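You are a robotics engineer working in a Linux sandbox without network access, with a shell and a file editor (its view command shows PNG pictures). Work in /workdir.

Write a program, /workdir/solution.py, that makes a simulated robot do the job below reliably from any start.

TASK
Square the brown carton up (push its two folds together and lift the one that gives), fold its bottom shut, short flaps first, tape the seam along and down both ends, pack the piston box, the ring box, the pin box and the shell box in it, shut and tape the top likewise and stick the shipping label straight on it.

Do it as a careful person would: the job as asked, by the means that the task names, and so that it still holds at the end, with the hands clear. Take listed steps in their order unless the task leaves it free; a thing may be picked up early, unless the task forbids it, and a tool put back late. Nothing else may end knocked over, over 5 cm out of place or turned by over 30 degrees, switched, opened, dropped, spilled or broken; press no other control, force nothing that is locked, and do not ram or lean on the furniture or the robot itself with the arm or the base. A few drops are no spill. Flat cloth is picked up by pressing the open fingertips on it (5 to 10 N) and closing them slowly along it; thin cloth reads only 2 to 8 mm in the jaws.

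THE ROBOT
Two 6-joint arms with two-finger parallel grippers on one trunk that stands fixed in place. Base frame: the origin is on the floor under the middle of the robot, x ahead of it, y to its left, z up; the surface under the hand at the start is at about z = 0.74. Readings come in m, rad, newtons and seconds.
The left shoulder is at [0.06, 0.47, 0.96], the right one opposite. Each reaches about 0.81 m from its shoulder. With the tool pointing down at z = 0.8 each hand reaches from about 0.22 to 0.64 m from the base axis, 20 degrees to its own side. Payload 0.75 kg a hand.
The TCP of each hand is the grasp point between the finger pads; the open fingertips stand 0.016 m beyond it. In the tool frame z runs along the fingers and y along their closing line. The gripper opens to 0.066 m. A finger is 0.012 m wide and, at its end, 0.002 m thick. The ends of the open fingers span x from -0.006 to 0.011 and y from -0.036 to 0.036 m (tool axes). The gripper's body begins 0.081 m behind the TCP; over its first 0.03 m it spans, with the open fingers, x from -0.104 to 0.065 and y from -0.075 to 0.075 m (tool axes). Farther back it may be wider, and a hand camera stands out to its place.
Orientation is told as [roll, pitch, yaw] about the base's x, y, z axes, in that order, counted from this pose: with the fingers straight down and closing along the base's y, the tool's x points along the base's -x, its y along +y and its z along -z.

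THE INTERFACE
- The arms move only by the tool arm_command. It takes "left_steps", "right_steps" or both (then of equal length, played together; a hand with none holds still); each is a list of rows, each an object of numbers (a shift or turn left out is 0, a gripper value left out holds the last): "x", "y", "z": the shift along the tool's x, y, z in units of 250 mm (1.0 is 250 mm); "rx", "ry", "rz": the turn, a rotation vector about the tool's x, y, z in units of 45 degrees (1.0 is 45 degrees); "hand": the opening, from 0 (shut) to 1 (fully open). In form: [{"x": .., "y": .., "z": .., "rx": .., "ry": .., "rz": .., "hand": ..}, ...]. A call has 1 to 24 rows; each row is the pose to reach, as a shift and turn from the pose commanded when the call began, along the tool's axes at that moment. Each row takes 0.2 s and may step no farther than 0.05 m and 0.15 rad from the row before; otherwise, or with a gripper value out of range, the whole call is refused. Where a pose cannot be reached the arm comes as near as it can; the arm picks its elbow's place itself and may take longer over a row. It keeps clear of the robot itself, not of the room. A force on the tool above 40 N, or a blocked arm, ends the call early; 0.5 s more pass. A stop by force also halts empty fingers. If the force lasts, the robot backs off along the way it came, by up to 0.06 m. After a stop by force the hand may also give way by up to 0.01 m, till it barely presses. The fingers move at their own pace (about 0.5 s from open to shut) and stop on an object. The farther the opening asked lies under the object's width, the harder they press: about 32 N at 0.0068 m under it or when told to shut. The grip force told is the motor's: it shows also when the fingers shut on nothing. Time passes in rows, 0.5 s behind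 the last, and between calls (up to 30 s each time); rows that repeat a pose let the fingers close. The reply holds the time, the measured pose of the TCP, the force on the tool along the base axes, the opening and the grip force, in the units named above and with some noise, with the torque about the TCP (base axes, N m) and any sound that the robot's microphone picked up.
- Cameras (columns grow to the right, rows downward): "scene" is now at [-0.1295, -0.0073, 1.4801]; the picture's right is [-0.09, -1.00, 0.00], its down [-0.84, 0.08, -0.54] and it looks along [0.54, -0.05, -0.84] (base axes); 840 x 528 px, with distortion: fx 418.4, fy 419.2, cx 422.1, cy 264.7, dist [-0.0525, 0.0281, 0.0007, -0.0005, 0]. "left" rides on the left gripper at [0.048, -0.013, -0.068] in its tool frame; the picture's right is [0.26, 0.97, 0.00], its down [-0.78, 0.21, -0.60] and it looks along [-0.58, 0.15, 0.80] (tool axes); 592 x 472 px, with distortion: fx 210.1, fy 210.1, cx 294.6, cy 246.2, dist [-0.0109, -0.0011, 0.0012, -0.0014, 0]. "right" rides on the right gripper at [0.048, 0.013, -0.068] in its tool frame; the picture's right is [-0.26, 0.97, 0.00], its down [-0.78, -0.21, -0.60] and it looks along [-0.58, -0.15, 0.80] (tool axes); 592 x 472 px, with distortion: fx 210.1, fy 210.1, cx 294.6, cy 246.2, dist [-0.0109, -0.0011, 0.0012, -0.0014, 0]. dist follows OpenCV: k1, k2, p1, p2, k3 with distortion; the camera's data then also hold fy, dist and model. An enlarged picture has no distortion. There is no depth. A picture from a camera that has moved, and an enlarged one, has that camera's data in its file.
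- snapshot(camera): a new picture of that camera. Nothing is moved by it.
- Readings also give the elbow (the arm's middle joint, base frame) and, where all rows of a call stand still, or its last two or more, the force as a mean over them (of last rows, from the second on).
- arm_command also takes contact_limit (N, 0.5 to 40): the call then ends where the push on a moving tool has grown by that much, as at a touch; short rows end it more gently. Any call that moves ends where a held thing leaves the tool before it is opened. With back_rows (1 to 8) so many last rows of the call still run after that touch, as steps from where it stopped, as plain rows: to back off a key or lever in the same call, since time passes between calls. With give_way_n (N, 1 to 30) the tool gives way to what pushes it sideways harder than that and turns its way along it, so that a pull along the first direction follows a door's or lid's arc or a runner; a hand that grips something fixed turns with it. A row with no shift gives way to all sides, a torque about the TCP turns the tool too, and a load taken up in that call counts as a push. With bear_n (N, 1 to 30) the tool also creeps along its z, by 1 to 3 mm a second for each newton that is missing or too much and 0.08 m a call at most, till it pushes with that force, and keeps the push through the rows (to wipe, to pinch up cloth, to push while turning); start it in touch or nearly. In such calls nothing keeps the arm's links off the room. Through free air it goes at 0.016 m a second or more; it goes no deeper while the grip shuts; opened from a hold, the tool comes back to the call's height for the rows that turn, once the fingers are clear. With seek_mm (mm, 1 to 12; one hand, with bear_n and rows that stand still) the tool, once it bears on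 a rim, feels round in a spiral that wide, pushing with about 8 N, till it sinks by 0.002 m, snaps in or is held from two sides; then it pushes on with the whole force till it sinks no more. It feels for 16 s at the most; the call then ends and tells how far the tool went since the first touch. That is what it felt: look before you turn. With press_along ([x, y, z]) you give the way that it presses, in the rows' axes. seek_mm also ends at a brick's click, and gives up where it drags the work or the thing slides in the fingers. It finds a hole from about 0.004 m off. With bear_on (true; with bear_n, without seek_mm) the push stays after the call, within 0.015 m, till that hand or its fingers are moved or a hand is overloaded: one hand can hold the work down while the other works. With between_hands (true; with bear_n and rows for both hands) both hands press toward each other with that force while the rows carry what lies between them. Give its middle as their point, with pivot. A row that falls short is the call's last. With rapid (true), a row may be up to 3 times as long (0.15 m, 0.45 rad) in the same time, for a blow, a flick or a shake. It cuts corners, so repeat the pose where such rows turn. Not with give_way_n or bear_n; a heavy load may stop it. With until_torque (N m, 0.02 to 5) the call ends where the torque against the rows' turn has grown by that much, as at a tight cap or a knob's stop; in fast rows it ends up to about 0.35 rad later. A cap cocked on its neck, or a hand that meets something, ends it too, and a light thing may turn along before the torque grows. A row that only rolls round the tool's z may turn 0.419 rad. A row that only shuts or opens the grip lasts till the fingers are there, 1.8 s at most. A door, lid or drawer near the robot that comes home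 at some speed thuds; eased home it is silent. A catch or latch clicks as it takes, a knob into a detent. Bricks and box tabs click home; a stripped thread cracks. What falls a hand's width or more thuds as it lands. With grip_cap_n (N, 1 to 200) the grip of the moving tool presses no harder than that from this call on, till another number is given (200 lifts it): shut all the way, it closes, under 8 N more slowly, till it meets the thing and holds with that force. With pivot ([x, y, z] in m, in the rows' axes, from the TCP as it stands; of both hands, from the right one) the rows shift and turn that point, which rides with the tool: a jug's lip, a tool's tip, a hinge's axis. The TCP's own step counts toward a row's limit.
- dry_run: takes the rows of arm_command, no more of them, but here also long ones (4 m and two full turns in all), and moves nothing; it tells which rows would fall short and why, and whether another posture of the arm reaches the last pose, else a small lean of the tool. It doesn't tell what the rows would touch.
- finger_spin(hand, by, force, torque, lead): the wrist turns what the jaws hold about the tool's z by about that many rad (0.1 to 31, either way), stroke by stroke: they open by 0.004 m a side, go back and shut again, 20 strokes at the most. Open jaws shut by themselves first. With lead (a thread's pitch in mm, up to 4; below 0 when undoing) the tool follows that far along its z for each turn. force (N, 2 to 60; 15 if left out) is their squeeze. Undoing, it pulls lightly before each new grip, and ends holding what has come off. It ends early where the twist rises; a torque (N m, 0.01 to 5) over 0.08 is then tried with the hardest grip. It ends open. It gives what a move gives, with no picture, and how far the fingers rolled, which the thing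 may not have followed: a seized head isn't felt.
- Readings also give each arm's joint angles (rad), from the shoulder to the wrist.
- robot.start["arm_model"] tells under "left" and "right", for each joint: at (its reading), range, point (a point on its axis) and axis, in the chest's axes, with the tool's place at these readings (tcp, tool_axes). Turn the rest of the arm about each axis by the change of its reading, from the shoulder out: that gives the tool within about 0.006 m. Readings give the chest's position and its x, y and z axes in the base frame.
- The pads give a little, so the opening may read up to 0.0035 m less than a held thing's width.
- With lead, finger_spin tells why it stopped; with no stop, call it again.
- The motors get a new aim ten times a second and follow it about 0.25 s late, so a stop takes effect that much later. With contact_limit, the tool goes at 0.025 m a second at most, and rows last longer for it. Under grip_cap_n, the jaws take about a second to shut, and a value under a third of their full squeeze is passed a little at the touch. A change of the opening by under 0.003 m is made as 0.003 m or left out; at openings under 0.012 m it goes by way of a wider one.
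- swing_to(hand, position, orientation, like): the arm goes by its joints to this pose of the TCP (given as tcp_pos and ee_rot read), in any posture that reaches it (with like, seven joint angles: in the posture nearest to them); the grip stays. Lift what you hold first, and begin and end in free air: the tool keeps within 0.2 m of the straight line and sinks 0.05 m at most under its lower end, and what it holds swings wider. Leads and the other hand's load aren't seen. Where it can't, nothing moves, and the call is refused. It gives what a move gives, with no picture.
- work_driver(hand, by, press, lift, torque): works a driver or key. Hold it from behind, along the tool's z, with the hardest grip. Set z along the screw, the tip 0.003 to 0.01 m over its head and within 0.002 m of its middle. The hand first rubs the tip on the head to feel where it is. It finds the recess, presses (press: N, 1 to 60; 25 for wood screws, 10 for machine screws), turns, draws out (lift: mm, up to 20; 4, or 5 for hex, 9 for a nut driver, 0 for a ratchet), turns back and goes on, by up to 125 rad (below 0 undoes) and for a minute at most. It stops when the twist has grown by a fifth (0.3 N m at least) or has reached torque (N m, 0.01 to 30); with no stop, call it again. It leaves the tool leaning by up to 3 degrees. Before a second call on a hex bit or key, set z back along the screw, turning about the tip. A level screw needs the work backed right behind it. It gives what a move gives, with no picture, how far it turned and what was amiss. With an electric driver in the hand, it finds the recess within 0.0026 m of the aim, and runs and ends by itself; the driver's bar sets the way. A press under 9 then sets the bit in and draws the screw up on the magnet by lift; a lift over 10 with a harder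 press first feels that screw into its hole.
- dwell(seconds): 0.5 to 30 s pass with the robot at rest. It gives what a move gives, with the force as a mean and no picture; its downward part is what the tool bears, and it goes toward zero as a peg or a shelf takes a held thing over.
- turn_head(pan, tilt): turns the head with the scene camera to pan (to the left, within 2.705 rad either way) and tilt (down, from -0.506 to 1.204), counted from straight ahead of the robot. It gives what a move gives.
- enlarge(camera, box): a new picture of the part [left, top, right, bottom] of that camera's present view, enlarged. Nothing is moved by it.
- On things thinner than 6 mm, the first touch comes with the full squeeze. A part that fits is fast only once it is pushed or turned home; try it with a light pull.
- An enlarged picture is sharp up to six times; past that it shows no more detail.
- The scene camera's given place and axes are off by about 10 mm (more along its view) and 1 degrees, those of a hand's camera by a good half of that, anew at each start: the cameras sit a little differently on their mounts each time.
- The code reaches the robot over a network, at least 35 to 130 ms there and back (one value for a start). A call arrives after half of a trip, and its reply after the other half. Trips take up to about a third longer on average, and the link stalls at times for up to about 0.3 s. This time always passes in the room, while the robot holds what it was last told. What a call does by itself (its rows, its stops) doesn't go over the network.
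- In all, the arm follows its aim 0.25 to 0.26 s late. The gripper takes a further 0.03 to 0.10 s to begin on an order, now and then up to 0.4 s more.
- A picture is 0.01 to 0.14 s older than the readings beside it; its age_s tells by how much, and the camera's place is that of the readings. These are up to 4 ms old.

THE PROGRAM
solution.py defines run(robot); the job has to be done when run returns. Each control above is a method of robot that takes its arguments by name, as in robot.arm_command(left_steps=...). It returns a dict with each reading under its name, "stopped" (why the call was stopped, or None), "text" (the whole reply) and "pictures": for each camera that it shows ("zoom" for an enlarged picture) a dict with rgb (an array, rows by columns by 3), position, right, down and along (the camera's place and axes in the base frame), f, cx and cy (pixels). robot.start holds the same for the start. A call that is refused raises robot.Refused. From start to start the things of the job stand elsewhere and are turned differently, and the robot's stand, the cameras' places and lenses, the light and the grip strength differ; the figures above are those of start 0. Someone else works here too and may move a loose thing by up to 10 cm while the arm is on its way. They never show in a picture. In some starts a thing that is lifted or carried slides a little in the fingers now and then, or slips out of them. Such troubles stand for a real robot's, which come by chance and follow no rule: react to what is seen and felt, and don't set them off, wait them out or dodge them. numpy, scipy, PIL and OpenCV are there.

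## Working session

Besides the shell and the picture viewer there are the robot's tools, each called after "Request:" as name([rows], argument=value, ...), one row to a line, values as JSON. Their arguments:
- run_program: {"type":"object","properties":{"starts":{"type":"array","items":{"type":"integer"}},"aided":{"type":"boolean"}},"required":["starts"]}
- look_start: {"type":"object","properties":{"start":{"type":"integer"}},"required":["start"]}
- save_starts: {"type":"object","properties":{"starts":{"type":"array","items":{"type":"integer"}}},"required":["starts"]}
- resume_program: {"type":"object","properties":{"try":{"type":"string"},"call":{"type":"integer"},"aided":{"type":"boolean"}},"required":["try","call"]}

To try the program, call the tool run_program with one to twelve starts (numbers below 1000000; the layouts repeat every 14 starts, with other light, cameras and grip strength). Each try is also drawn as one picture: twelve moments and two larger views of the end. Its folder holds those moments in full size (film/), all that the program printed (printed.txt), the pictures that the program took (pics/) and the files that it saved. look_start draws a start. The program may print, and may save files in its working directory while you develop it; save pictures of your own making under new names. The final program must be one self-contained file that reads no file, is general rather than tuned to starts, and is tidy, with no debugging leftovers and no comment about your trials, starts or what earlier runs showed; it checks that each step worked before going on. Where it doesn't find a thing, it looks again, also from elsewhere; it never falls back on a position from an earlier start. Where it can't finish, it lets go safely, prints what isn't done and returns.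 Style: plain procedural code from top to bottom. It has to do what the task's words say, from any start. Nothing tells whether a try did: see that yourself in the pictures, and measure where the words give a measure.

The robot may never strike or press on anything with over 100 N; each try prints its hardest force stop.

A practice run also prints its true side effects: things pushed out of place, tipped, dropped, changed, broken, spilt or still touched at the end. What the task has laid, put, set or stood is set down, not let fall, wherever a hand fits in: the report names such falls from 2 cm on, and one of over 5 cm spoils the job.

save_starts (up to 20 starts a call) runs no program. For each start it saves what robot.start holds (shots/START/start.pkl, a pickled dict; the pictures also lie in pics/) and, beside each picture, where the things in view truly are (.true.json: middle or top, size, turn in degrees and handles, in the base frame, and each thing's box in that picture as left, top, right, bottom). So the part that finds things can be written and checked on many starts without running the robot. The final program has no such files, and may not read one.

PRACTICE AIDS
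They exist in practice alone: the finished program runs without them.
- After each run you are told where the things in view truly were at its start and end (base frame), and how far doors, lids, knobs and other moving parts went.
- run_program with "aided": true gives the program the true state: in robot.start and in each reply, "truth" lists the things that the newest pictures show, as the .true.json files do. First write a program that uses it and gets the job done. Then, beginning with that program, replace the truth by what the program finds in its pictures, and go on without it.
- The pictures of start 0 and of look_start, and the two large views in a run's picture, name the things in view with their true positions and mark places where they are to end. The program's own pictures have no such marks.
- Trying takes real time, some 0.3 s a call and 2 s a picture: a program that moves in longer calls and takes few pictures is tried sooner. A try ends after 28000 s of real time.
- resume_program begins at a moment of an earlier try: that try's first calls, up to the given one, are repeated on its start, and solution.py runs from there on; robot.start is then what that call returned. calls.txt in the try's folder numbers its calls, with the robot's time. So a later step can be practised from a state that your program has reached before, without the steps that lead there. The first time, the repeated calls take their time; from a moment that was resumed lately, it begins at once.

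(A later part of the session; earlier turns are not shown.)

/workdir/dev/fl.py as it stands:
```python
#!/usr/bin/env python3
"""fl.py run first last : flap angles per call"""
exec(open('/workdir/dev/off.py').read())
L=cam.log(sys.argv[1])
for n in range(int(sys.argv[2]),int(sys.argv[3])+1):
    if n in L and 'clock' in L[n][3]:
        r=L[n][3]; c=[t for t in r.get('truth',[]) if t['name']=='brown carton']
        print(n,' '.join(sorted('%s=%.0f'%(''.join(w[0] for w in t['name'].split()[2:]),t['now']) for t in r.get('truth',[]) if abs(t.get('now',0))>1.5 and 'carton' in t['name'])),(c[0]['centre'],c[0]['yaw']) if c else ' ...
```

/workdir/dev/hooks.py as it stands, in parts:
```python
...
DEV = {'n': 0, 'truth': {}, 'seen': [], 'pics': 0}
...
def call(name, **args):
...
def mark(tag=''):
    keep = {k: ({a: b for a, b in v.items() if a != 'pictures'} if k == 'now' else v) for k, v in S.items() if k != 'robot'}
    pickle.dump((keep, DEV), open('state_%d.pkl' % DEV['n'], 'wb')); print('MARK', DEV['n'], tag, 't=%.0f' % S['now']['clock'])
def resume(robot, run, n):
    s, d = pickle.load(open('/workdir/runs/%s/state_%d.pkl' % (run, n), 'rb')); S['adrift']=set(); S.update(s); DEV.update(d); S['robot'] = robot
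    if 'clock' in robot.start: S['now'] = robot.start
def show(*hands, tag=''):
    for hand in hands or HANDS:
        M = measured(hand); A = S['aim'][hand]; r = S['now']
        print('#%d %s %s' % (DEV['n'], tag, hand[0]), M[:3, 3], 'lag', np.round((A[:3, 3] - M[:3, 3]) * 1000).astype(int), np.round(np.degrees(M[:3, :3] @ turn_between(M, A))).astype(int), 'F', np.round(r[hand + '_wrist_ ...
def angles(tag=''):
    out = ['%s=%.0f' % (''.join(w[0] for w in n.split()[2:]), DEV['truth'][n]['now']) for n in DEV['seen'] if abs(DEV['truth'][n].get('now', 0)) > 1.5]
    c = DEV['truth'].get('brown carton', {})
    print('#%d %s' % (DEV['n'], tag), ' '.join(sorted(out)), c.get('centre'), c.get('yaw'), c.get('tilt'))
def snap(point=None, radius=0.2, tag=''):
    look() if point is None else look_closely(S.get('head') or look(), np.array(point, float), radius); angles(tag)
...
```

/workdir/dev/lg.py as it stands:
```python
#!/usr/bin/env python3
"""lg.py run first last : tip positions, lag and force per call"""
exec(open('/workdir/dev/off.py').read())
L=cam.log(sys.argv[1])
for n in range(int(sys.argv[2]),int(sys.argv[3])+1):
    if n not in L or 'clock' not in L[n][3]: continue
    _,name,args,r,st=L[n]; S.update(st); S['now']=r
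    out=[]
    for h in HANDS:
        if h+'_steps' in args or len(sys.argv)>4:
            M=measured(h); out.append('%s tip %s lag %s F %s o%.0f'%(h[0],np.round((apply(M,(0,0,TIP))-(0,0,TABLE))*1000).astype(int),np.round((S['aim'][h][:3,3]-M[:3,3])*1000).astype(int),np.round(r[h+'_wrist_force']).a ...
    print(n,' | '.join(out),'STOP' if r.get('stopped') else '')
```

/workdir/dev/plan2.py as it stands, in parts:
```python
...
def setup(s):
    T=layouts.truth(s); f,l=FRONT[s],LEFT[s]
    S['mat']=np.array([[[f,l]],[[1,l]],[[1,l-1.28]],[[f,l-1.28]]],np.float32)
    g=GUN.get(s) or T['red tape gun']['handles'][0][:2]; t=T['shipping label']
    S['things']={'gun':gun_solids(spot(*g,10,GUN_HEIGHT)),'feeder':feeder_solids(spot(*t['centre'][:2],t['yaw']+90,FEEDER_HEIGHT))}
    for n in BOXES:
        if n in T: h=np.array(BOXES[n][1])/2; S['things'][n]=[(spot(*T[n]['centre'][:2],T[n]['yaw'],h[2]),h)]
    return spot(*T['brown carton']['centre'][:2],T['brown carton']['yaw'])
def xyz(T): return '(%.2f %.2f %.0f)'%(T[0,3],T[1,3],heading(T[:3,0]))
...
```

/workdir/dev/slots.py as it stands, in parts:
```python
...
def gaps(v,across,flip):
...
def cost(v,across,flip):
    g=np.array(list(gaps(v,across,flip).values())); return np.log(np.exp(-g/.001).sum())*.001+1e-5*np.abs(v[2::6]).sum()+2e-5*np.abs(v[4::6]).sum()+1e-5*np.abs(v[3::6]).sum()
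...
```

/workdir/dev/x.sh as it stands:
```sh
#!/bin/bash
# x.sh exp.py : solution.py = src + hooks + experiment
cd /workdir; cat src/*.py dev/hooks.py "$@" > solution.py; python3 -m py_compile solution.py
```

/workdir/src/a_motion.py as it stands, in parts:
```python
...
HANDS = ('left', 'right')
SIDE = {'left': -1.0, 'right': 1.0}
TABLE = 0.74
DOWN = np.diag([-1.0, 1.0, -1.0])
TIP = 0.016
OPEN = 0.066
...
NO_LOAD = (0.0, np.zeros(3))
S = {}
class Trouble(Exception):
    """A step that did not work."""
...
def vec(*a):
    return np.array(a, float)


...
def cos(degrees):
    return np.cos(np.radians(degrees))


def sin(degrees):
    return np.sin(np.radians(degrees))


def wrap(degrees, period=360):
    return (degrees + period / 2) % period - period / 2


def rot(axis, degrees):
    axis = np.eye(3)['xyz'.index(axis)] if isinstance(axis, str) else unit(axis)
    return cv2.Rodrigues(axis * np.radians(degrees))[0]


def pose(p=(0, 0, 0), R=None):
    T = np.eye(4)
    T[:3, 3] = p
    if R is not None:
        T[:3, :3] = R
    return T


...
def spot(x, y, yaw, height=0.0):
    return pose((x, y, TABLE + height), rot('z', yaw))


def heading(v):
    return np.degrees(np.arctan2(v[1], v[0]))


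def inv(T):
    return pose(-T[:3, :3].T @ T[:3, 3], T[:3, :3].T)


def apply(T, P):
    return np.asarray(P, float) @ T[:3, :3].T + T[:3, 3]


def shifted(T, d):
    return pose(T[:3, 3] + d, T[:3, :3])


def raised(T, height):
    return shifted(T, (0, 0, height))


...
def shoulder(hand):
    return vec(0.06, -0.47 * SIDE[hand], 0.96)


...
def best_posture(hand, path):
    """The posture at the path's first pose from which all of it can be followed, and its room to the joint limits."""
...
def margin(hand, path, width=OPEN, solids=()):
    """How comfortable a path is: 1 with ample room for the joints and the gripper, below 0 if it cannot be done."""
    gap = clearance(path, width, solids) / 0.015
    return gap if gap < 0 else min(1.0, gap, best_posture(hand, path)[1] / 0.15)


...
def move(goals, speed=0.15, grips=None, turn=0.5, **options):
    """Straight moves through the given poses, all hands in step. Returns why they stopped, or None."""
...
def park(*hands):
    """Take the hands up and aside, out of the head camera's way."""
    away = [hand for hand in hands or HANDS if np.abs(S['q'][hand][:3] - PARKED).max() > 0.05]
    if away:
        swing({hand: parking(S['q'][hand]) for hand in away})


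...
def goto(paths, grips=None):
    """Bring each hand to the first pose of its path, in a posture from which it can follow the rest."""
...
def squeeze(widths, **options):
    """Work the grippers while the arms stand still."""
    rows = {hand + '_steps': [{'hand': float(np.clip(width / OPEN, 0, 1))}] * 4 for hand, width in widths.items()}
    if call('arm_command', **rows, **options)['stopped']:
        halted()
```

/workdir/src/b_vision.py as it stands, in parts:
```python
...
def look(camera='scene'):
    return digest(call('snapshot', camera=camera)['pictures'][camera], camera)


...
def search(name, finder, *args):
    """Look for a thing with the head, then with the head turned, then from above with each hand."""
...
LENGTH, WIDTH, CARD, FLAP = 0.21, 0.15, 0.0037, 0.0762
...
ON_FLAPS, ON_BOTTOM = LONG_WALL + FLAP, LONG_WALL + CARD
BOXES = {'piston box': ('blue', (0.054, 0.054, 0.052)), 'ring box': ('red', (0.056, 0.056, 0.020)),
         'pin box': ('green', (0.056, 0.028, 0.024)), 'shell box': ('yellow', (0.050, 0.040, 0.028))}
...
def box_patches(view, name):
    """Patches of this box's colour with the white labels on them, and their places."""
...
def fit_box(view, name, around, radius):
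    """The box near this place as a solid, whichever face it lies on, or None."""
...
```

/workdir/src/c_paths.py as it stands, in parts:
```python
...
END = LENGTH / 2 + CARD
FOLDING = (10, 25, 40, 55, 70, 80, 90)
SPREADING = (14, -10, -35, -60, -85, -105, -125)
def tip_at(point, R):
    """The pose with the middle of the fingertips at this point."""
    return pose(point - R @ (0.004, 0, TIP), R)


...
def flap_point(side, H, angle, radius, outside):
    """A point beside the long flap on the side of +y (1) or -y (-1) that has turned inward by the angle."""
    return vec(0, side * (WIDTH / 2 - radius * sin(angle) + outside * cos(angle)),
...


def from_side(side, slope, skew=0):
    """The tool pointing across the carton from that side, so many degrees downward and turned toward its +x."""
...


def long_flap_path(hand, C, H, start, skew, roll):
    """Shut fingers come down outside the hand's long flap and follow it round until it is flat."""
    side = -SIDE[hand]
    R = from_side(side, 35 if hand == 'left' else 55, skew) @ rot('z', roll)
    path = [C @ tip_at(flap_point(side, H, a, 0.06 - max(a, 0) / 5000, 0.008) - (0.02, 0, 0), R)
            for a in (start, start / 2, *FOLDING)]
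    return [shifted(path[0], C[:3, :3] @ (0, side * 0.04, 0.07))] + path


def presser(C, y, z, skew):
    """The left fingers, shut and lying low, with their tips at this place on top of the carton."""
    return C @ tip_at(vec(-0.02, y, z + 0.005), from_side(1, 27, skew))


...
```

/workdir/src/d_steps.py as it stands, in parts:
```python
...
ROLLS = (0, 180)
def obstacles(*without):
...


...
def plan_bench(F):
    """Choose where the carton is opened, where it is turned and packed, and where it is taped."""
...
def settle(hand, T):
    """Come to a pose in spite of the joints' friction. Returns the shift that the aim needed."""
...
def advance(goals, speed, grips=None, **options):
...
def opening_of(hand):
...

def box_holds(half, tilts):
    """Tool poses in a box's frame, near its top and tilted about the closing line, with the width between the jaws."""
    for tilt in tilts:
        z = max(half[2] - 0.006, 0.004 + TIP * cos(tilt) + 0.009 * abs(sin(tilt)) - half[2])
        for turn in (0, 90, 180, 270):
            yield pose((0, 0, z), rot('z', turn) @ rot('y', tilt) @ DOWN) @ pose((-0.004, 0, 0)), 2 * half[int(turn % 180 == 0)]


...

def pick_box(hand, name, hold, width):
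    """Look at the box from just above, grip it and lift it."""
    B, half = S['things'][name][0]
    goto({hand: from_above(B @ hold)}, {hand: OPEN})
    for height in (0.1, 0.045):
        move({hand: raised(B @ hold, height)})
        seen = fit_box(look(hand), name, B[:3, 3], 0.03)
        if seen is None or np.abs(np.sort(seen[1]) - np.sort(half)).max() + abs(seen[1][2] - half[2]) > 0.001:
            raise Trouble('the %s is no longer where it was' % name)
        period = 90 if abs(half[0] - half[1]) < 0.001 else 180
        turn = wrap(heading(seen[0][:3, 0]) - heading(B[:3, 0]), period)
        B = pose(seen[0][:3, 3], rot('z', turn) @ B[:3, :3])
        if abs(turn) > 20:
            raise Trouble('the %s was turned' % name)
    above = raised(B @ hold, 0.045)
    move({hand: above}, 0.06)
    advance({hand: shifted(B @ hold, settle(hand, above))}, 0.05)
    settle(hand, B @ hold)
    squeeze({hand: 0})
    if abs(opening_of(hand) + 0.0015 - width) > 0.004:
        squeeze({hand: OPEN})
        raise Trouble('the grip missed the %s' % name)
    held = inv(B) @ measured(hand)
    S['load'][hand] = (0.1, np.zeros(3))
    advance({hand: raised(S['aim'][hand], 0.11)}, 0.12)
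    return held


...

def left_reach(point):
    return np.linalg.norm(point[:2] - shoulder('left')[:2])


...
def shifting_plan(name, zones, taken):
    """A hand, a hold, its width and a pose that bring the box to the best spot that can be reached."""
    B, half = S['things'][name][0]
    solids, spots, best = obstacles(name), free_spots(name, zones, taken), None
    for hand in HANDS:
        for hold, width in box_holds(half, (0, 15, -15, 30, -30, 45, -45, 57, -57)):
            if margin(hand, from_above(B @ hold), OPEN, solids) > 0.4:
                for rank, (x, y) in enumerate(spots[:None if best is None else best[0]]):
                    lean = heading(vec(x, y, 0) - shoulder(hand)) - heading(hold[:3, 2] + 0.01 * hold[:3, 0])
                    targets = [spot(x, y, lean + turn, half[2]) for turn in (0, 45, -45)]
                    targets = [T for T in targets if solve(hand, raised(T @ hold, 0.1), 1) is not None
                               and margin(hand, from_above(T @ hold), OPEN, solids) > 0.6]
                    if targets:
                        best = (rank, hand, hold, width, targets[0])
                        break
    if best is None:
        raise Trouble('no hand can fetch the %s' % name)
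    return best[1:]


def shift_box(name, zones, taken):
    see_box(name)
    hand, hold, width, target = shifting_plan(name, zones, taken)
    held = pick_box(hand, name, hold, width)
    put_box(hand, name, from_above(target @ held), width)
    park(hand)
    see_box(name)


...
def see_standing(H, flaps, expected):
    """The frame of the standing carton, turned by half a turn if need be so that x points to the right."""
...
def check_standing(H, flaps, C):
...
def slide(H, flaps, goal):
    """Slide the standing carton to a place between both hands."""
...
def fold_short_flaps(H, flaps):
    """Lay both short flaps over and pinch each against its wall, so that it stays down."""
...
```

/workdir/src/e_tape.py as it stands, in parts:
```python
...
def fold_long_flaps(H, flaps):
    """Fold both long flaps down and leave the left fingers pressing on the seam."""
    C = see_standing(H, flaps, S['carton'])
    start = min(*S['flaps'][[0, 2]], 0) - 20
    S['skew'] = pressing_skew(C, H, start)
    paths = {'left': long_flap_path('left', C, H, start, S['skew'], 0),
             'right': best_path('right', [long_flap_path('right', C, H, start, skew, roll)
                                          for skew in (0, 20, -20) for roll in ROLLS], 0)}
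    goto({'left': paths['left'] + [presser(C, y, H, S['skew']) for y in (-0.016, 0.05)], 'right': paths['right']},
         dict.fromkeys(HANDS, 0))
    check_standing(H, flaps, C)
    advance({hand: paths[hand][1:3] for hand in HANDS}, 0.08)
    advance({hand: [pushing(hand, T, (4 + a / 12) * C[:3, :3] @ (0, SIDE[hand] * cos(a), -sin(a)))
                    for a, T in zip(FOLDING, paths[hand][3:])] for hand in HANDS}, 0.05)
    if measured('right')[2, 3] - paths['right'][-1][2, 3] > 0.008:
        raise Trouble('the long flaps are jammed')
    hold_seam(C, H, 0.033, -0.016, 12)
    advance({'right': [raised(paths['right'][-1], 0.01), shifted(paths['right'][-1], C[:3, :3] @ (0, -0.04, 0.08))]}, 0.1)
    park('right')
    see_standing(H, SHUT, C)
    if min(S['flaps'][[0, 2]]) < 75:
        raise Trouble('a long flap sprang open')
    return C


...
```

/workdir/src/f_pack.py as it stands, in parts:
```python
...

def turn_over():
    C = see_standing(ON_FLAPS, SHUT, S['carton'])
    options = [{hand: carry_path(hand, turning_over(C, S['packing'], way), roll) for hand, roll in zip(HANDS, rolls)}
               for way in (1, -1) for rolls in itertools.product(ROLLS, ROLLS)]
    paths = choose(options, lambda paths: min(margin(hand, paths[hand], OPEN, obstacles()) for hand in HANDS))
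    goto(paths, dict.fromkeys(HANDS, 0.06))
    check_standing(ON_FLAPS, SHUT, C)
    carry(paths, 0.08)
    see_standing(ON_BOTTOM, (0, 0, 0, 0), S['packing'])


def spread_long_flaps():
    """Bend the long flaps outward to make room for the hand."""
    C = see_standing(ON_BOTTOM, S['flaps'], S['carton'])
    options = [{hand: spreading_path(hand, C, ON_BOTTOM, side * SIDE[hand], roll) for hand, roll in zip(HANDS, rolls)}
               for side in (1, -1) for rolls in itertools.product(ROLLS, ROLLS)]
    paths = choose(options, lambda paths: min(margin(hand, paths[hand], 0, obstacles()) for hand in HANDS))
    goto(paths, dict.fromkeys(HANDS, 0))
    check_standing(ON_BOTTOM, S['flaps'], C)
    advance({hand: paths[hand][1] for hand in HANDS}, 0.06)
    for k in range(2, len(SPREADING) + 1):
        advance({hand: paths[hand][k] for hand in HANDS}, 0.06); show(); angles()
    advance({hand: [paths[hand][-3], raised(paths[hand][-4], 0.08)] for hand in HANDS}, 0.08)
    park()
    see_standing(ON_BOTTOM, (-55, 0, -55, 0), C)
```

```bash
cd /workdir && cat > /tmp/s.py <<'E'
exec(open('/workdir/dev/slots.py').read().split("if __name__")[0])
from scipy.optimize import minimize
sc=np.tile([.01,.01,10,10,10,1],4)
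for fl in ((1,0,0,0),(1,0,1,0)):
    v=np.array([0,-.041,0,0,0,0, .038,.037,0,-7,-10,0, -.03,.007,0,0,5,0, -.025,.048,0,-11,2,0]); across=(1,1,0,0)
    r=minimize(lambda u:1000*cost(u*sc,across,fl),v/sc,method='L-BFGS-B',bounds=[(-7,7),(-7,7),(0,0),(-2,2),(-1.8,1.8),(0,0)]*4,options=dict(maxiter=100,eps=1e-3))
    for v in (v,r.x*sc):
        g=gaps(v,across,fl); print(fl,'min %.1f'%(1000*min(g.values())),' | '.join('%.0f %.0f y%.0f t%.0f l%.0f o%.1f'%(a[0]*1e3,a[1]*1e3,*a[2:]) for a in v.reshape(4,6)))
        print({k:round(1000*float(x),1) for k,x in g.items() if x<.009})
E
python3 /tmp/s.py
```

```text
(1, 0, 0, 0) min 5.2 0 -41 y0 t0 l0 o0.0 | 38 37 y0 t-7 l-10 o0.0 | -30 7 y0 t0 l5 o0.0 | -25 48 y0 t-11 l2 o0.0
{('wall', 0): 7.0, ('sweep', 1): 5.2, ('short', 1): 8.7, ('sweep', 2): 6.0, ('short', 2): 8.6, ('box', 2, 0): 7.0, ('fing', 2, 0): 8.3, ('fing', 2, 1): 6.3, ('wall', 3): 7.0, ('sweep', 3): 7.7, ('short', 3): 8.2, ('long', 3): 7.1, ('fing', 3, 1): 7.0, ('box', 3, 2): 7.0}
(1, 0, 0, 0) min 5.4 -0 -41 y0 t-0 l-0 o0.0 | 38 37 y0 t-6 l-10 o0.0 | -30 7 y0 t0 l5 o0.0 | -25 48 y0 t-12 l2 o0.0
{('wall', 0): 6.9, ('sweep', 1): 5.4, ('short', 1): 8.4, ('sweep', 2): 5.8, ('short', 2): 8.2, ('box', 2, 0): 7.1, ('fing', 2, 0): 8.4, ('fing', 2, 1): 6.2, ('wall', 3): 7.2, ('sweep', 3): 8.0, ('short', 3): 8.0, ('long', 3): 8.4, ('fing', 3, 1): 6.7, ('box', 3, 2): 6.9}
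(1, 0, 1, 0) min 3.7 0 -41 y0 t0 l0 o0.0 | 38 37 y0 t-7 l-10 o0.0 | -30 7 y0 t0 l5 o0.0 | -25 48 y0 t-11 l2 o0.0
{('wall', 0): 7.0, ('sweep', 1): 5.2, ('short', 1): 8.7, ('sweep', 2): 6.0, ('short', 2): 8.6, ('long', 2): 8.0, ('box', 2, 0): 7.0, ('fing', 2, 0): 3.7, ('fing', 2, 1): 6.3, ('wall', 3): 7.0, ('sweep', 3): 7.7, ('short', 3): 8.2, ('long', 3): 7.1, ('fing', 3, 1): 7.0, ('box', 3, 2): 7.0}
(1, 0, 1, 0) min 5.4 -0 -42 y0 t-0 l-0 o0.0 | 38 37 y0 t-6 l-9 o0.0 | -30 8 y0 t-0 l5 o0.0 | -25 48 y0 t-12 l1 o0.0
{('wall', 0): 6.0, ('long', 0): 8.1, ('sweep', 1): 5.4, ('short', 1): 8.3, ('sweep', 2): 5.8, ('short', 2): 7.9, ('long', 2): 6.9, ('fing', 2, 0): 5.9, ('fing', 2, 1): 6.2, ('wall', 3): 6.6, ('sweep', 3): 8.0, ('short', 3): 7.8, ('long', 3): 8.1, ('fing', 3, 1): 6.7, ('box', 3, 2): 6.3}
```

```bash
cd /workdir
python3 - <<'E'
import re
p='src/d_steps.py'; s=open(p).read()
a=s.index('def box_holds'); b=s.index('def left_reach')
s=s[:a]+'''def box_hold(half, tilt, turn):
    """A tool pose in a box's frame, near its top and tilted about the closing line."""
    tips = max(half[2] - max(0.014, 0.7 * half[2]), 0.004 + 0.009 * abs(sin(tilt)) - half[2])
    return pose((0, 0, tips + TIP * cos(tilt)), rot('z', turn) @ rot('y', tilt) @ DOWN) @ pose((-0.004, 0, 0))


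def box_holds(half, tilts):
    """Holds of a box from its four sides, each with the width between the jaws."""
    return [(box_hold(half, tilt, turn), 2 * half[int(turn % 180 == 0)]) for tilt in tilts for turn in (0, 90, 180, 270)]


def aloft(hand, T):
    """A pose over T and higher than the carton, leaning toward the shoulder if it is far from that."""
    way = (T[:3, 3] - shoulder(hand)) * (1, 1, 0)
    lean = np.interp(np.linalg.norm(way), (0.4, 0.6), (0, 25)) * max(0, -T[2, 2]) ** 4
    return pose((*T[:2, 3], TABLE + 0.25), rot(np.cross(way, (0, 0, 1)), lean) @ T[:3, :3])


def from_above(hand, T):
    return [aloft(hand, T), raised(T, 0.1), T]


def see_box(name):
    S['things'][name] = [search(name, find_box, name)]
    return S['things'][name][0]


def pick_box(hand, name, hold, width):
    """Look at the box from just above, grip it and lift it."""
    B, half = S['things'][name][0]
    goto({hand: from_above(hand, B @ hold)}, {hand: OPEN})
    for height in (0.1, 0.045):
        advance({hand: raised(B @ hold, height)}, 0.15)
        seen = fit_box(look(hand), name, B[:3, 3], 0.03)
        if seen is None or abs(seen[1][2] - half[2]) > 0.001:
            raise Trouble('the %s is no longer where it was' % name)
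        turn = wrap(heading(seen[0][:3, 0]) - heading(B[:3, 0]), 90 if abs(half[0] - half[1]) < 0.001 else 180)
        B = pose(seen[0][:3, 3], rot('z', turn) @ B[:3, :3])
        if abs(turn) > 20:
            raise Trouble('the %s was turned' % name)
    path, above = from_above(hand, B @ hold), raised(B @ hold, 0.045)
    advance({hand: above}, 0.06)
    advance({hand: shifted(path[-1], settle(hand, above))}, 0.05)
    settle(hand, path[-1])
    squeeze({hand: 0})
    if abs(opening_of(hand) + 0.0015 - width) > 0.004:
        squeeze({hand: OPEN})
        raise Trouble('the grip missed the %s' % name)
    S['load'][hand] = (0.1, np.zeros(3))
    S['put back'] = (put_box, hand, name, path, width)
    advance({hand: path[-2::-1]}, 0.12)


def put_box(hand, name, path, width):
    """Carry the held box to the path's first pose, lower it along the rest, let go and rise."""
    def check_held():
        if opening_of(hand) < width - 0.006:
            S['put back'] = None
            raise Trouble('the %s slipped out' % name)

    check_held()
    goto({hand: path})
    check_held()
    above = raised(path[-1], 0.02)
    advance({hand: path[1:-1] + [raised(path[-1], 0.06), above]}, 0.08)
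    check_held()
    move({hand: shifted(path[-1], settle(hand, above))}, 0.025, contact_limit=15)
    S['load'][hand], S['put back'] = NO_LOAD, None
    squeeze({hand: width + 0.007})
    advance({hand: [raised(S['aim'][hand], 0.03)] + path[-2:0:-1]}, 0.08)


'''+s[b:]
s=s.replace("from_above(B @ hold)","from_above(hand, B @ hold)").replace("from_above(T @ hold)","from_above(hand, T @ hold)")
s=s.replace('''    held = pick_box(hand, name, hold, width)
    put_box(hand, name, from_above(target @ held), width)
    park(hand)''','''    pick_box(hand, name, hold, width)
    path = from_above(hand, target @ hold)
    put_box(hand, name, path, width)
    advance({hand: path[0]}, 0.15)
    park(hand)''')
open(p,'w').write(s)

p='src/f_pack.py'; s=open(p).read()
s=s.replace('''    for k in range(2, len(SPREADING) + 1):
        advance({hand: paths[hand][k] for hand in HANDS}, 0.06); show(); angles()
''','''    advance({hand: paths[hand][2:] for hand in HANDS}, 0.06)
    call('dwell', seconds=3)
''').replace("(-55, 0, -55, 0)","SPREAD")
s=s.replace('''def turn_over''','''SPREAD = (-60, 0, -60, 0)
# Each box's place on the carton's floor, the side that the hand's back is turned to, its tilt and its lean.
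SLOTS = {'piston box': (0.0, -0.041, -1, -3, 0), 'ring box': (0.038, 0.037, 1, -7, -10),
         'pin box': (-0.03, 0.007, 1, 0, 5), 'shell box': (-0.025, 0.048, 1, -11, 2)}


def turn_over''')
s+='''

def slot_path(name, C, half):
    """The left hand's way down to the box's place, with the fingers along the carton."""
    x, y, side, tilt, lean = SLOTS[name]
    height = 2 * CARD + half[2] + max(half[:2]) * abs(sin(lean))
    T = C @ pose((x, y, height), rot('y', lean) @ rot('z', 90 * side)) @ box_hold(half, tilt, 0)
    inner = shifted(T, C[:3, :3] @ (-0.3 * x, -0.2 * y, 0))
    return [aloft('left', inner), raised(inner, 0.12), raised(inner, 0.085), T]


def packing_hold(name, solids):
    """A hold across the box's longest side that suits its place in the carton, or None."""
    B, half = S['things'][name][0]
    holds = [(hold, width) for hold, width in box_holds(half, [SLOTS[name][3]]) if width > 2 * max(half[:2]) - 0.001]
    scores = [margin('left', from_above('left', B @ hold), OPEN, solids) for hold, _ in holds]
    return holds[np.argmax(scores)] if max(scores) > 0.3 else None


def shows_inside(view, name, C):
    """Whether the picture shows the box within the carton."""
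    return any(np.all(np.abs(apply(inv(C), place)[:2]) < (LENGTH / 2, WIDTH / 2)) for _, place in box_patches(view, name))


def pack_box(name):
    C = see_standing(ON_BOTTOM, SPREAD, S['carton'])
    carton = (raised(C, ON_FLAPS / 2), vec(END, WIDTH / 2 + FLAP, ON_FLAPS / 2))
    see_box(name)
    if packing_hold(name, obstacles(name) + [carton]) is None:
        shift_box(name, [(carton[0], carton[1] + 0.05)], [carton])
    hold = packing_hold(name, obstacles(name) + [carton])
    if hold is None:
        raise Trouble('the left hand cannot take the %s' % name)
    path = slot_path(name, C, S['things'][name][0][1])
    pick_box('left', name, *hold)
    check_standing(ON_BOTTOM, SPREAD, C)
    put_box('left', name, path, hold[1])
    inside = shows_inside(look('left'), name, C)
    advance({'left': path[0]}, 0.15)
    park()
    if not inside:
        raise Trouble('the %s is not in the carton' % name)
    del S['things'][name]
'''
open(p,'w').write(s)

p='src/c_paths.py'; s=open(p).read()
a=s.index('def long_flap_path'); b=s.index('def presser')
s=s[:a]+'''def long_flap_path(hand, C, H, start, skew, roll):
    """Shut fingers come down outside the hand's long flap, get behind it and follow it round until it is flat."""
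    side = -SIDE[hand]
    R = from_side(side, 35 if hand == 'left' else 55, skew) @ rot('z', roll)
    steps = [(start, 0.09), (start, 0.06), (0.6 * start, 0.06), (0.2 * start, 0.06)] + [(a, 0.06 - a / 5000) for a in FOLDING]
    path = [C @ tip_at(flap_point(side, H, angle, radius, 0.008) - (0.02, 0, 0), R) for angle, radius in steps]
    return [shifted(path[0], C[:3, :3] @ (0, side * 0.01, 0.05))] + path


'''+s[b:]
open(p,'w').write(s)
p='src/e_tape.py'; s=open(p).read()
s=s.replace("paths[hand][1:3] for hand in HANDS}, 0.08)\n    advance({hand: [pushing","paths[hand][1:5] for hand in HANDS}, 0.07)\n    advance({hand: [pushing").replace("zip(FOLDING, paths[hand][3:])","zip(FOLDING, paths[hand][5:])").replace("min(*S['flaps'][[0, 2]], 0) - 20","min(*S['flaps'][[0, 2]], 0) - 15")
open(p,'w').write(s)
E
cat > /tmp/s.py <<'E'
exec(open('/workdir/dev/plan2.py').read().split("if __name__")[0])
setup(6)
for x,y in ((.38,.02),(.392,.008),(.368,.032),(.385,.04)):
    C=spot(x,y,-90)
    print(x,y,[round(best_posture('left',slot_path(n,C,np.array(BOXES[n][1])/2))[1],2) for n in BOXES])
for s in range(14):
    F=setup(s); plan_bench(F); C=S['taping']
    M=lambda h,ps,w=OPEN:max(margin(h,p,w,obstacles(*BOXES)) for p in ps)
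    print(s,xyz(C),[(a,round(M('right',[long_flap_path('right',C,H,a,k,x) for x in ROLLS for k in (0,20,-20)],0),2),[round(M('left',[long_flap_path('left',C,H,a,k,0)],0),1) for k in (0,20,35,48)]) for H,a in ((ON_FLAPS,-15),(ON_BOTTOM,-80))])
E
python3 /tmp/s.py
```

```text
0.38 0.02 [np.float64(0.4), np.float64(0.24), np.float64(0.3), np.float64(0.32)]
0.392 0.008 [np.float64(0.34), np.float64(0.15), np.float64(0.23), np.float64(0.25)]
0.368 0.032 [np.float64(0.46), np.float64(0.31), np.float64(0.36), np.float64(0.38)]
0.385 0.04 [np.float64(0.45), np.float64(0.29), np.float64(0.35), np.float64(0.36)]
0 (0.40 -0.10 -48) [(-15, 1.0, [-60.0, -60.0, 1.0, 1.0]), (-80, 1.0, [-60.0, -60.0, 1.0, 1.0])]
1 (0.34 -0.14 -56) [(-15, 1.0, [-60.0, -60.0, np.float64(0.5), 1.0]), (-80, 1.0, [-60.0, -60.0, 1.0, 1.0])]
2 (0.40 -0.14 -52) [(-15, 1.0, [-60.0, -60.0, -60.0, 1.0]), (-80, 1.0, [-60.0, -60.0, -60.0, 1.0])]
3 (0.36 -0.08 -40) [(-15, 1.0, [np.float64(-1.1), 1.0, 1.0, 1.0]), (-80, 1.0, [1.0, 1.0, 1.0, 1.0])]
4 (0.36 -0.08 -40) [(-15, 1.0, [np.float64(-1.1), 1.0, 1.0, 1.0]), (-80, 1.0, [1.0, 1.0, 1.0, 1.0])]
5 (0.36 -0.08 -40) [(-15, 1.0, [np.float64(-1.1), 1.0, 1.0, 1.0]), (-80, 1.0, [1.0, 1.0, 1.0, 1.0])]
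6 (0.34 -0.14 -56) [(-15, 1.0, [-60.0, -60.0, np.float64(0.5), 1.0]), (-80, 1.0, [-60.0, -60.0, 1.0, 1.0])]
7 (0.38 -0.08 -44) [(-15, 1.0, [-60.0, 1.0, 1.0, 1.0]), (-80, 1.0, [-60.0, 1.0, 1.0, 1.0])]
8 (0.34 -0.18 -56) [(-15, 1.0, [-60.0, -60.0, -60.0, 1.0]), (-80, 1.0, [-60.0, -60.0, -60.0, 1.0])]
9 (0.36 -0.08 -40) [(-15, 1.0, [np.float64(-1.1), 1.0, 1.0, 1.0]), (-80, 1.0, [1.0, 1.0, 1.0, 1.0])]
10 (0.38 -0.12 -52) [(-15, 1.0, [-60.0, -60.0, np.float64(0.6), 1.0]), (-80, 1.0, [-60.0, -60.0, 1.0, 1.0])]
11 (0.38 -0.10 -48) [(-15, 1.0, [-60.0, -60.0, 1.0, 1.0]), (-80, 1.0, [-60.0, np.float64(0.7), 1.0, 1.0])]
12 (0.36 -0.08 -44) [(-15, 1.0, [-60.0, 1.0, 1.0, 1.0]), (-80, 1.0, [np.float64(-0.5), 1.0, 1.0, 1.0])]
13 (0.34 -0.12 -52) [(-15, 1.0, [-60.0, -60.0, 1.0, 1.0]), (-80, 1.0, [-60.0, np.float64(0.7), 1.0, 1.0])]
```

```bash
cd /workdir && cat >> dev/hooks.py <<'E'
def boxes():
    for n in BOXES:
        t = DEV['truth'].get(n)
        if t: print('   ', n, np.round(apply(inv(S['carton']), t['centre']) * 1000).astype(int), 'yaw %.0f tilt %s' % (wrap(t['yaw'] - heading(S['carton'][:3, 0]), 180), t.get('tilt')), '' if n in DEV['seen'] else '(old)')
E
cat > dev/e1.py <<'E'
def run(robot):
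    resume(robot,'047_start6',348); H=ON_BOTTOM
    for name in BOXES:
        pack_box(name); snap(); print(name, xyz(S['carton']), S['flaps']); boxes()
    mark('packed')
    fold_short_flaps(H,SPREAD); see_standing(H,(-60,90,-60,90),S['carton']); print(S['flaps']); angles(); boxes()
    mark('short')
    slide(H,(-60,90,-60,90),S['taping']); angles(); mark('slid')
    fold_long_flaps(H,(-60,90,-60,90)); angles(); mark('long')
E
dev/x.sh dev/e1.py
```

```text
(no output)
```

Request:
resume_program(try="047_start6", call=348, aided=true)

```text
start 6: the program crashed; ended at 867 s after 187 calls; force stops 0; side effects: none; picture: runs/049_start6/film.png
truly, at the start (base frame, m): brown carton middle [0.415, 0.035, 0.742], turned -90.0 degrees; piston box middle [0.56, 0.275, 0.766], turned -33.0 degrees; brown carton inside top [0.37, 0.035, 0.818], turned -90.0 degrees; ring box middle [0.335, 0.339, 0.75], turned -177.0 degrees; pin box middle [0.611, 0.187, 0.752], turned -18.0 degrees; shell box middle [0.448, 0.37, 0.754], turned -120.0 degrees; shipping label middle [0.615, -0.31, 0.815], turned -90.0 degrees; brown carton back bottom flap middle [0.326, -0.115, 0.751], turned to 0.0 degrees (shut 90.0, open 0.0); brown carton back wall middle [0.415, -0.115, 0.751], turned to 178.0 degrees (shut 90.0, open 0.0); brown carton front bottom flap middle [0.326, 0.035, 0.742], turned to 0.0 degrees (shut 90.0, open 0.0); brown carton left bottom flap middle [0.33, 0.065, 0.748], turned to 0.0 degrees (shut 90.0, open 0.0); brown carton left wall middle [0.415, 0.065, 0.748], turned to 2.0 degrees (shut 90.0, open 0.0); brown carton back top flap middle [0.504, -0.115, 0.751], turned to 0.0 degrees (shut 90.0, open 0.0); brown carton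 front top flap middle [0.504, 0.035, 0.742], turned to 0.0 degrees (shut 90.0, open 0.0); brown carton left top flap middle [0.5, 0.065, 0.748], turned to 0.0 degrees (shut 90.0, open 0.0); label feeder middle [0.641, -0.31, 0.777], turned -90.0 degrees
truly, at the end (base frame, m): brown carton middle [0.417, -0.09, 0.792], turned -57.0 degrees; piston box middle [0.318, -0.155, 0.77], turned -147.0 degrees; ring box middle [0.409, -0.145, 0.757], turned 36.0 degrees; pin box middle [0.345, -0.105, 0.759], turned -57.0 degrees; shell box middle [0.38, -0.088, 0.76], turned -59.0 degrees; shipping label middle [0.615, -0.31, 0.815], turned -90.0 degrees; brown carton back top flap middle [0.261, -0.194, 0.86], turned to -64.2 degrees (shut 90.0, open 0.0); brown carton right top flap middle [0.391, -0.19, 0.836], turned to 94.7 degrees (shut 90.0, open 0.0); brown carton front top flap middle [0.444, -0.072, 0.864], turned to -57.5 degrees (shut 90.0, open 0.0); brown carton right wall middle [0.412, -0.222, 0.792], turned to 89.3 degrees (shut 90.0, open 0.0); brown carton left top flap middle [0.316, -0.075, 0.836], turned to 94.8 degrees (shut 90.0, open 0.0); brown carton back wall middle [0.289, -0.175, 0.792], turned to 90.7 degrees (shut 90.0, open 0.0)
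truly, parts that move: brown carton back bottom flap turns from 90 (shut) to 0 (open) degrees: 0 at the start, 0 to 90.6 on the way, 90.2 at the end; brown carton back wall turns from 90 (shut) to 0 (open) degrees: 178 at the start, 90.7 to 178 on the way, 90.7 at the end; brown carton front bottom flap turns from 90 (shut) to 0 (open) degrees: 0 at the start, 0 to 90.7 on the way, 90.3 at the end; brown carton left bottom flap turns from 90 (shut) to 0 (open) degrees: 0 at the start, 0 to 97.6 on the way, 90 at the end; brown carton left wall turns from 90 (shut) to 0 (open) degrees: 2 at the start, 2 to 89.3 on the way, 89.3 at the end; brown carton back top flap turns from 90 (shut) to 0 (open) degrees: 0 at the start, -64.5 to 0 on the way, -64.2 at the end; brown carton front top flap turns from 90 (shut) to 0 (open) degrees: 0 at the start, -60.8 to 0 on the way, -57.5 at the end; brown carton left top flap turns from 90 (shut) to 0 (open) degrees: 0 at the start, -0.1 to 164.4 on the way, 94.8 at the end
#377   [0.462, 0.026, 0.792] -89.0 90
piston box (0.384 0.021 -89) [-65.641   0.462 -57.276   0.37 ]
    piston box [ -3 -40  30] yaw 89 tilt 1 
    ring box [-378  -13   10] yaw -59 tilt 0 
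    pin box [-163  229   12] yaw 71 tilt 0 
    shell box [-382   90   14] yaw -55 tilt 0 
#407   [0.462, 0.026, 0.792] -89.0 90
ring box (0.384 0.021 -89) [-65.396   0.465 -56.81    0.418]
    piston box [ -3 -40  30] yaw 89 tilt 1 
    ring box [35 39 23] yaw -90 tilt 4 
    pin box [-163  229   12] yaw 71 tilt 0 
    shell box [-382   91   14] yaw -55 tilt 0 
#458   [0.462, 0.026, 0.792] -89.0 90
pin box (0.384 0.021 -89) [-65.627   0.414 -57.174   0.419]
    piston box [ -4 -40  30] yaw 89 tilt 1 
    ring box [38 40 22] yaw -87 tilt 4 
    pin box [-30   8  24] yaw 0 tilt 17 
    shell box [-382   90   14] yaw -55 tilt 0 
#486   [0.462, 0.026, 0.792] -89.0 90
shell box (0.384 0.021 -89) [-65.636   0.437 -57.462   0.483]
    piston box [ -4 -40  30] yaw 89 tilt 0 
    ring box [38 40 21] yaw -87 tilt 3 
    pin box [-31   8  22] yaw 0 tilt 12 
    shell box [-27  48  23] yaw 0 tilt 12 
MARK 486 packed t=788
  #494 fold_short_flaps STOPPED: stopped in row 4 (right hand): the held thing left the tool; the commanded pose is now the measured one
[-64.69   89.994 -54.599  89.994]
#502  ltf=95 [0.464, 0.026, 0.792] -89.0 90
    piston box [ -4 -40  30] yaw 89 tilt 0 
    ring box [37 41 18] yaw -87 tilt 0 
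    pin box [-31   9  19] yaw 0 tilt 7 
    shell box [-27  48  20] yaw -2 tilt 7 
MARK 502 short t=816
Traceback (most recent call last):
  File "solution.py", line 1778, in run
    slide(H,(-60,90,-60,90),S['taping']); angles(); mark('slid')
    ~~~~~^^^^^^^^^^^^^^^^^^^^^^^^^^^^^^^
  File "solution.py", line 1445, in slide
    raise Trouble('the carton does not come to its place')
<run_path>.Trouble: the carton does not come to its place
```

```bash
cd /workdir && sed -n 495,540p runs/049_start6/calls.txt | cut -c1-100; python3 dev/lg.py 049_start6 503 540; python3 dev/fl.py 049_start6 503 540
```

```text
495 807.6 s dwell
496 809.2 s arm_command
497 812.2 s arm_command
498 814.6 s arm_command
499 815.4 s swing_to
500 816.2 s swing_to
501 816.3 s snapshot
502 816.4 s enlarge
503 816.8 s snapshot
504 816.9 s enlarge
505 820.1 s arm_command
506 820.2 s snapshot
507 820.3 s enlarge
508 821.9 s arm_command
509 823.4 s arm_command
510 827.1 s arm_command
511 829.7 s arm_command
512 831.1 s arm_command
513 834.7 s arm_command
514 834.8 s snapshot
515 834.9 s enlarge
516 838.9 s arm_command
517 839.0 s snapshot
518 839.1 s enlarge
519 840.7 s arm_command
520 842.3 s arm_command
521 843.9 s arm_command
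522 845.7 s arm_command
523 847.1 s arm_command
524 850.7 s arm_command
525 850.8 s snapshot
526 850.9 s enlarge
527 854.8 s arm_command
528 854.9 s snapshot
529 855.0 s enlarge
530 856.6 s arm_command
531 858.2 s arm_command
532 859.8 s arm_command
533 861.6 s arm_command
534 863.0 s arm_command
535 866.6 s arm_command
505 l tip [386 160 139] lag [-3 -3 -3] F [1 0 2] o60 | r tip [ 387 -116  140] lag [ 0 -1 -3] F [1 1 1] o60 
508 l tip [386 158  68] lag [-2  0 -2] F [ 0 -1  2] o60 | r tip [ 387 -117   69] lag [-1  0 -3] F [1 0 2] o60 
509 l tip [387 130  61] lag [ -4 -10   5] F [-5 14  1] o60 | r tip [390 -92  63] lag [-4 11  3] F [ -5 -14   1] o60 
510 l tip [297 -16  59] lag [ 3 -8  7] F [-7 14  0] o59 | r tip [ 401 -212   63] lag [-5 10  3] F [ 4 -8 -3] o60 
511 l tip [265 -25  67] lag [-2 -1  0] F [ 1 -5 -2] o60 | r tip [ 416 -254   68] lag [ 1  0 -1] F [-6 -1  1] o60 
512 l tip [263 -25 136] lag [ 0 -1  1] F [ 0  1 -2] o60 | r tip [ 414 -255  134] lag [3 1 2] F [ 0  0 -2] o60 
513 l tip [484 338 550] lag [-2  3 -2] F [ 1  0 -1] o60 | r tip [ 366 -259  469] lag [ 3 -1 -3] F [ 1  0 -3] o60 
516 l tip [271 -17 141] lag [ 4  0 -5] F [ 0 -1  1] o60 | r tip [ 425 -247  139] lag [ 1  0 -3] F [0 0 1] o60 
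519 l tip [273 -19  71] lag [ 3  2 -5] F [ 1 -2  2] o60 | r tip [ 428 -246   71] lag [-2 -1 -4] F [1 0 3] o60 
520 l tip [290 -42  61] lag [ 5 -6  5] F [-9 15  1] o60 | r tip [ 414 -227   65] lag [-8 10  1] F [11 -6 -2] o60 
521 l tip [280 -50  60] lag [ 6 -5  6] F [-7 15  0] o59 | r tip [ 408 -232   66] lag [-10  10   1] F [10 -5 -4] o60 
522 l tip [263 -28  66] lag [0 2 0] F [ 2 -6 -1] o60 | r tip [ 417 -254   68] lag [ 0  0 -2] F [-6 -2  2] o60 
523 l tip [262 -27 136] lag [1 1 1] F [-1  1 -3] o60 | r tip [ 416 -254  136] lag [1 0 1] F [-1  0 -3] o60 
524 l tip [479 340 549] lag [ 3  0 -1] F [ 0  0 -2] o60 | r tip [ 369 -260  462] lag [1 0 5] F [ 0  0 -2] o60 
527 l tip [274 -16 140] lag [ 1 -3 -3] F [ 1 -2  2] o60 | r tip [ 426 -250  134] lag [1 1 2] F [1 2 2] o60 
530 l tip [275 -18  70] lag [ 0 -1 -4] F [ 0 -2  2] o60 | r tip [ 429 -250   69] lag [-2  1 -3] F [2 0 2] o60 
531 l tip [290 -44  59] lag [ 5 -6  7] F [-8 16  1] o60 | r tip [ 415 -228   65] lag [-9 10  1] F [11 -6 -2] o60 
532 l tip [280 -50  59] lag [ 5 -5  7] F [-7 14  1] o59 | r tip [ 407 -234   64] lag [-9 11  2] F [11 -6 -3] o60 
533 l tip [263 -27  66] lag [0 1 1] F [ 3 -5 -2] o60 | r tip [ 415 -255   67] lag [ 2  1 -1] F [-6 -2  0] o60 
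534 l tip [262 -27 135] lag [1 1 2] F [ 0  2 -2] o60 | r tip [ 417 -255  134] lag [0 1 3] F [-1  0 -2] o60 
535 l tip [481 338 546] lag [1 2 2] F [ 0 -1 -3] o60 | r tip [ 372 -262  464] lag [-2  2  3] F [ 0  0 -2] o60 
505 btf=-64 bw=91 ftf=-58 lbf=90 ltf=95 lw=89 rbf=90 rtf=95 rw=89 ([0.464, 0.026, 0.792], -89.0)
508 bbf=90 bw=91 fbf=90 lbf=90 ltf=95 lw=89 rbf=90 rtf=95 rw=89 ([0.464, 0.026, 0.792], -89.0)
509 bbf=90 bw=91 fbf=90 lbf=90 ltf=95 lw=89 rbf=90 rtf=95 rw=89 ([0.464, 0.023, 0.792], -90.0)
510 bbf=90 bw=91 fbf=90 lbf=90 ltf=95 lw=89 rbf=90 rtf=95 rw=89 ([0.425, -0.072, 0.792], -63.0)
511 bbf=90 bw=91 fbf=90 lbf=90 ltf=95 lw=89 rbf=90 rtf=95 rw=89 ([0.418, -0.088, 0.792], -57.0)
512 btf=-64 bw=91 ftf=-58 lbf=90 ltf=95 lw=89 rbf=90 rtf=95 rw=89 ([0.418, -0.088, 0.792], -57.0)
513 btf=-64 bw=91 ftf=-58 ltf=95 rtf=95 rw=89 ([0.418, -0.088, 0.792], -57.0)
516 btf=-64 bw=91 ftf=-58 lbf=90 ltf=95 lw=89 rbf=90 rtf=95 rw=89 ([0.418, -0.088, 0.792], -57.0)
519 bbf=90 bw=91 fbf=90 lbf=90 ltf=95 lw=89 rbf=90 rtf=95 rw=89 ([0.418, -0.088, 0.792], -57.0)
520 bbf=90 bw=91 fbf=90 lbf=90 ltf=95 lw=89 rbf=90 rtf=95 rw=89 ([0.419, -0.09, 0.792], -58.0)
521 bbf=90 bw=91 fbf=90 lbf=90 ltf=95 lw=89 rbf=90 rtf=95 rw=89 ([0.418, -0.091, 0.792], -57.0)
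522 bbf=90 bw=91 fbf=90 lbf=90 ltf=95 lw=89 rbf=90 rtf=95 rw=89 ([0.418, -0.09, 0.792], -57.0)
523 btf=-64 bw=91 ftf=-58 lbf=90 ltf=95 lw=89 rbf=90 rtf=95 rw=89 ([0.418, -0.09, 0.792], -57.0)
524 btf=-64 bw=91 ftf=-58 ltf=95 rtf=95 rw=89 ([0.418, -0.09, 0.792], -57.0)
527 btf=-64 bw=91 ftf=-58 lbf=90 ltf=95 lw=89 rbf=90 rtf=95 rw=89 ([0.418, -0.09, 0.792], -57.0)
530 bbf=90 bw=91 fbf=90 lbf=90 ltf=95 lw=89 rbf=90 rtf=95 rw=89 ([0.418, -0.09, 0.792], -57.0)
531 bbf=90 bw=91 fbf=90 lbf=90 ltf=95 lw=89 rbf=90 rtf=95 rw=89 ([0.419, -0.092, 0.792], -57.0)
532 bbf=90 bw=91 fbf=90 lbf=90 ltf=95 lw=89 rbf=90 rtf=95 rw=89 ([0.419, -0.092, 0.792], -57.0)
533 bbf=90 bw=91 fbf=90 lbf=90 ltf=95 lw=89 rbf=90 rtf=95 rw=89 ([0.417, -0.09, 0.792], -57.0)
534 btf=-64 bw=91 ftf=-58 lbf=90 ltf=95 lw=89 rbf=90 rtf=95 rw=89 ([0.417, -0.09, 0.792], -57.0)
535 btf=-64 bw=91 ftf=-58 ltf=95 rtf=95 rw=89 ([0.417, -0.09, 0.792], -57.0)
```

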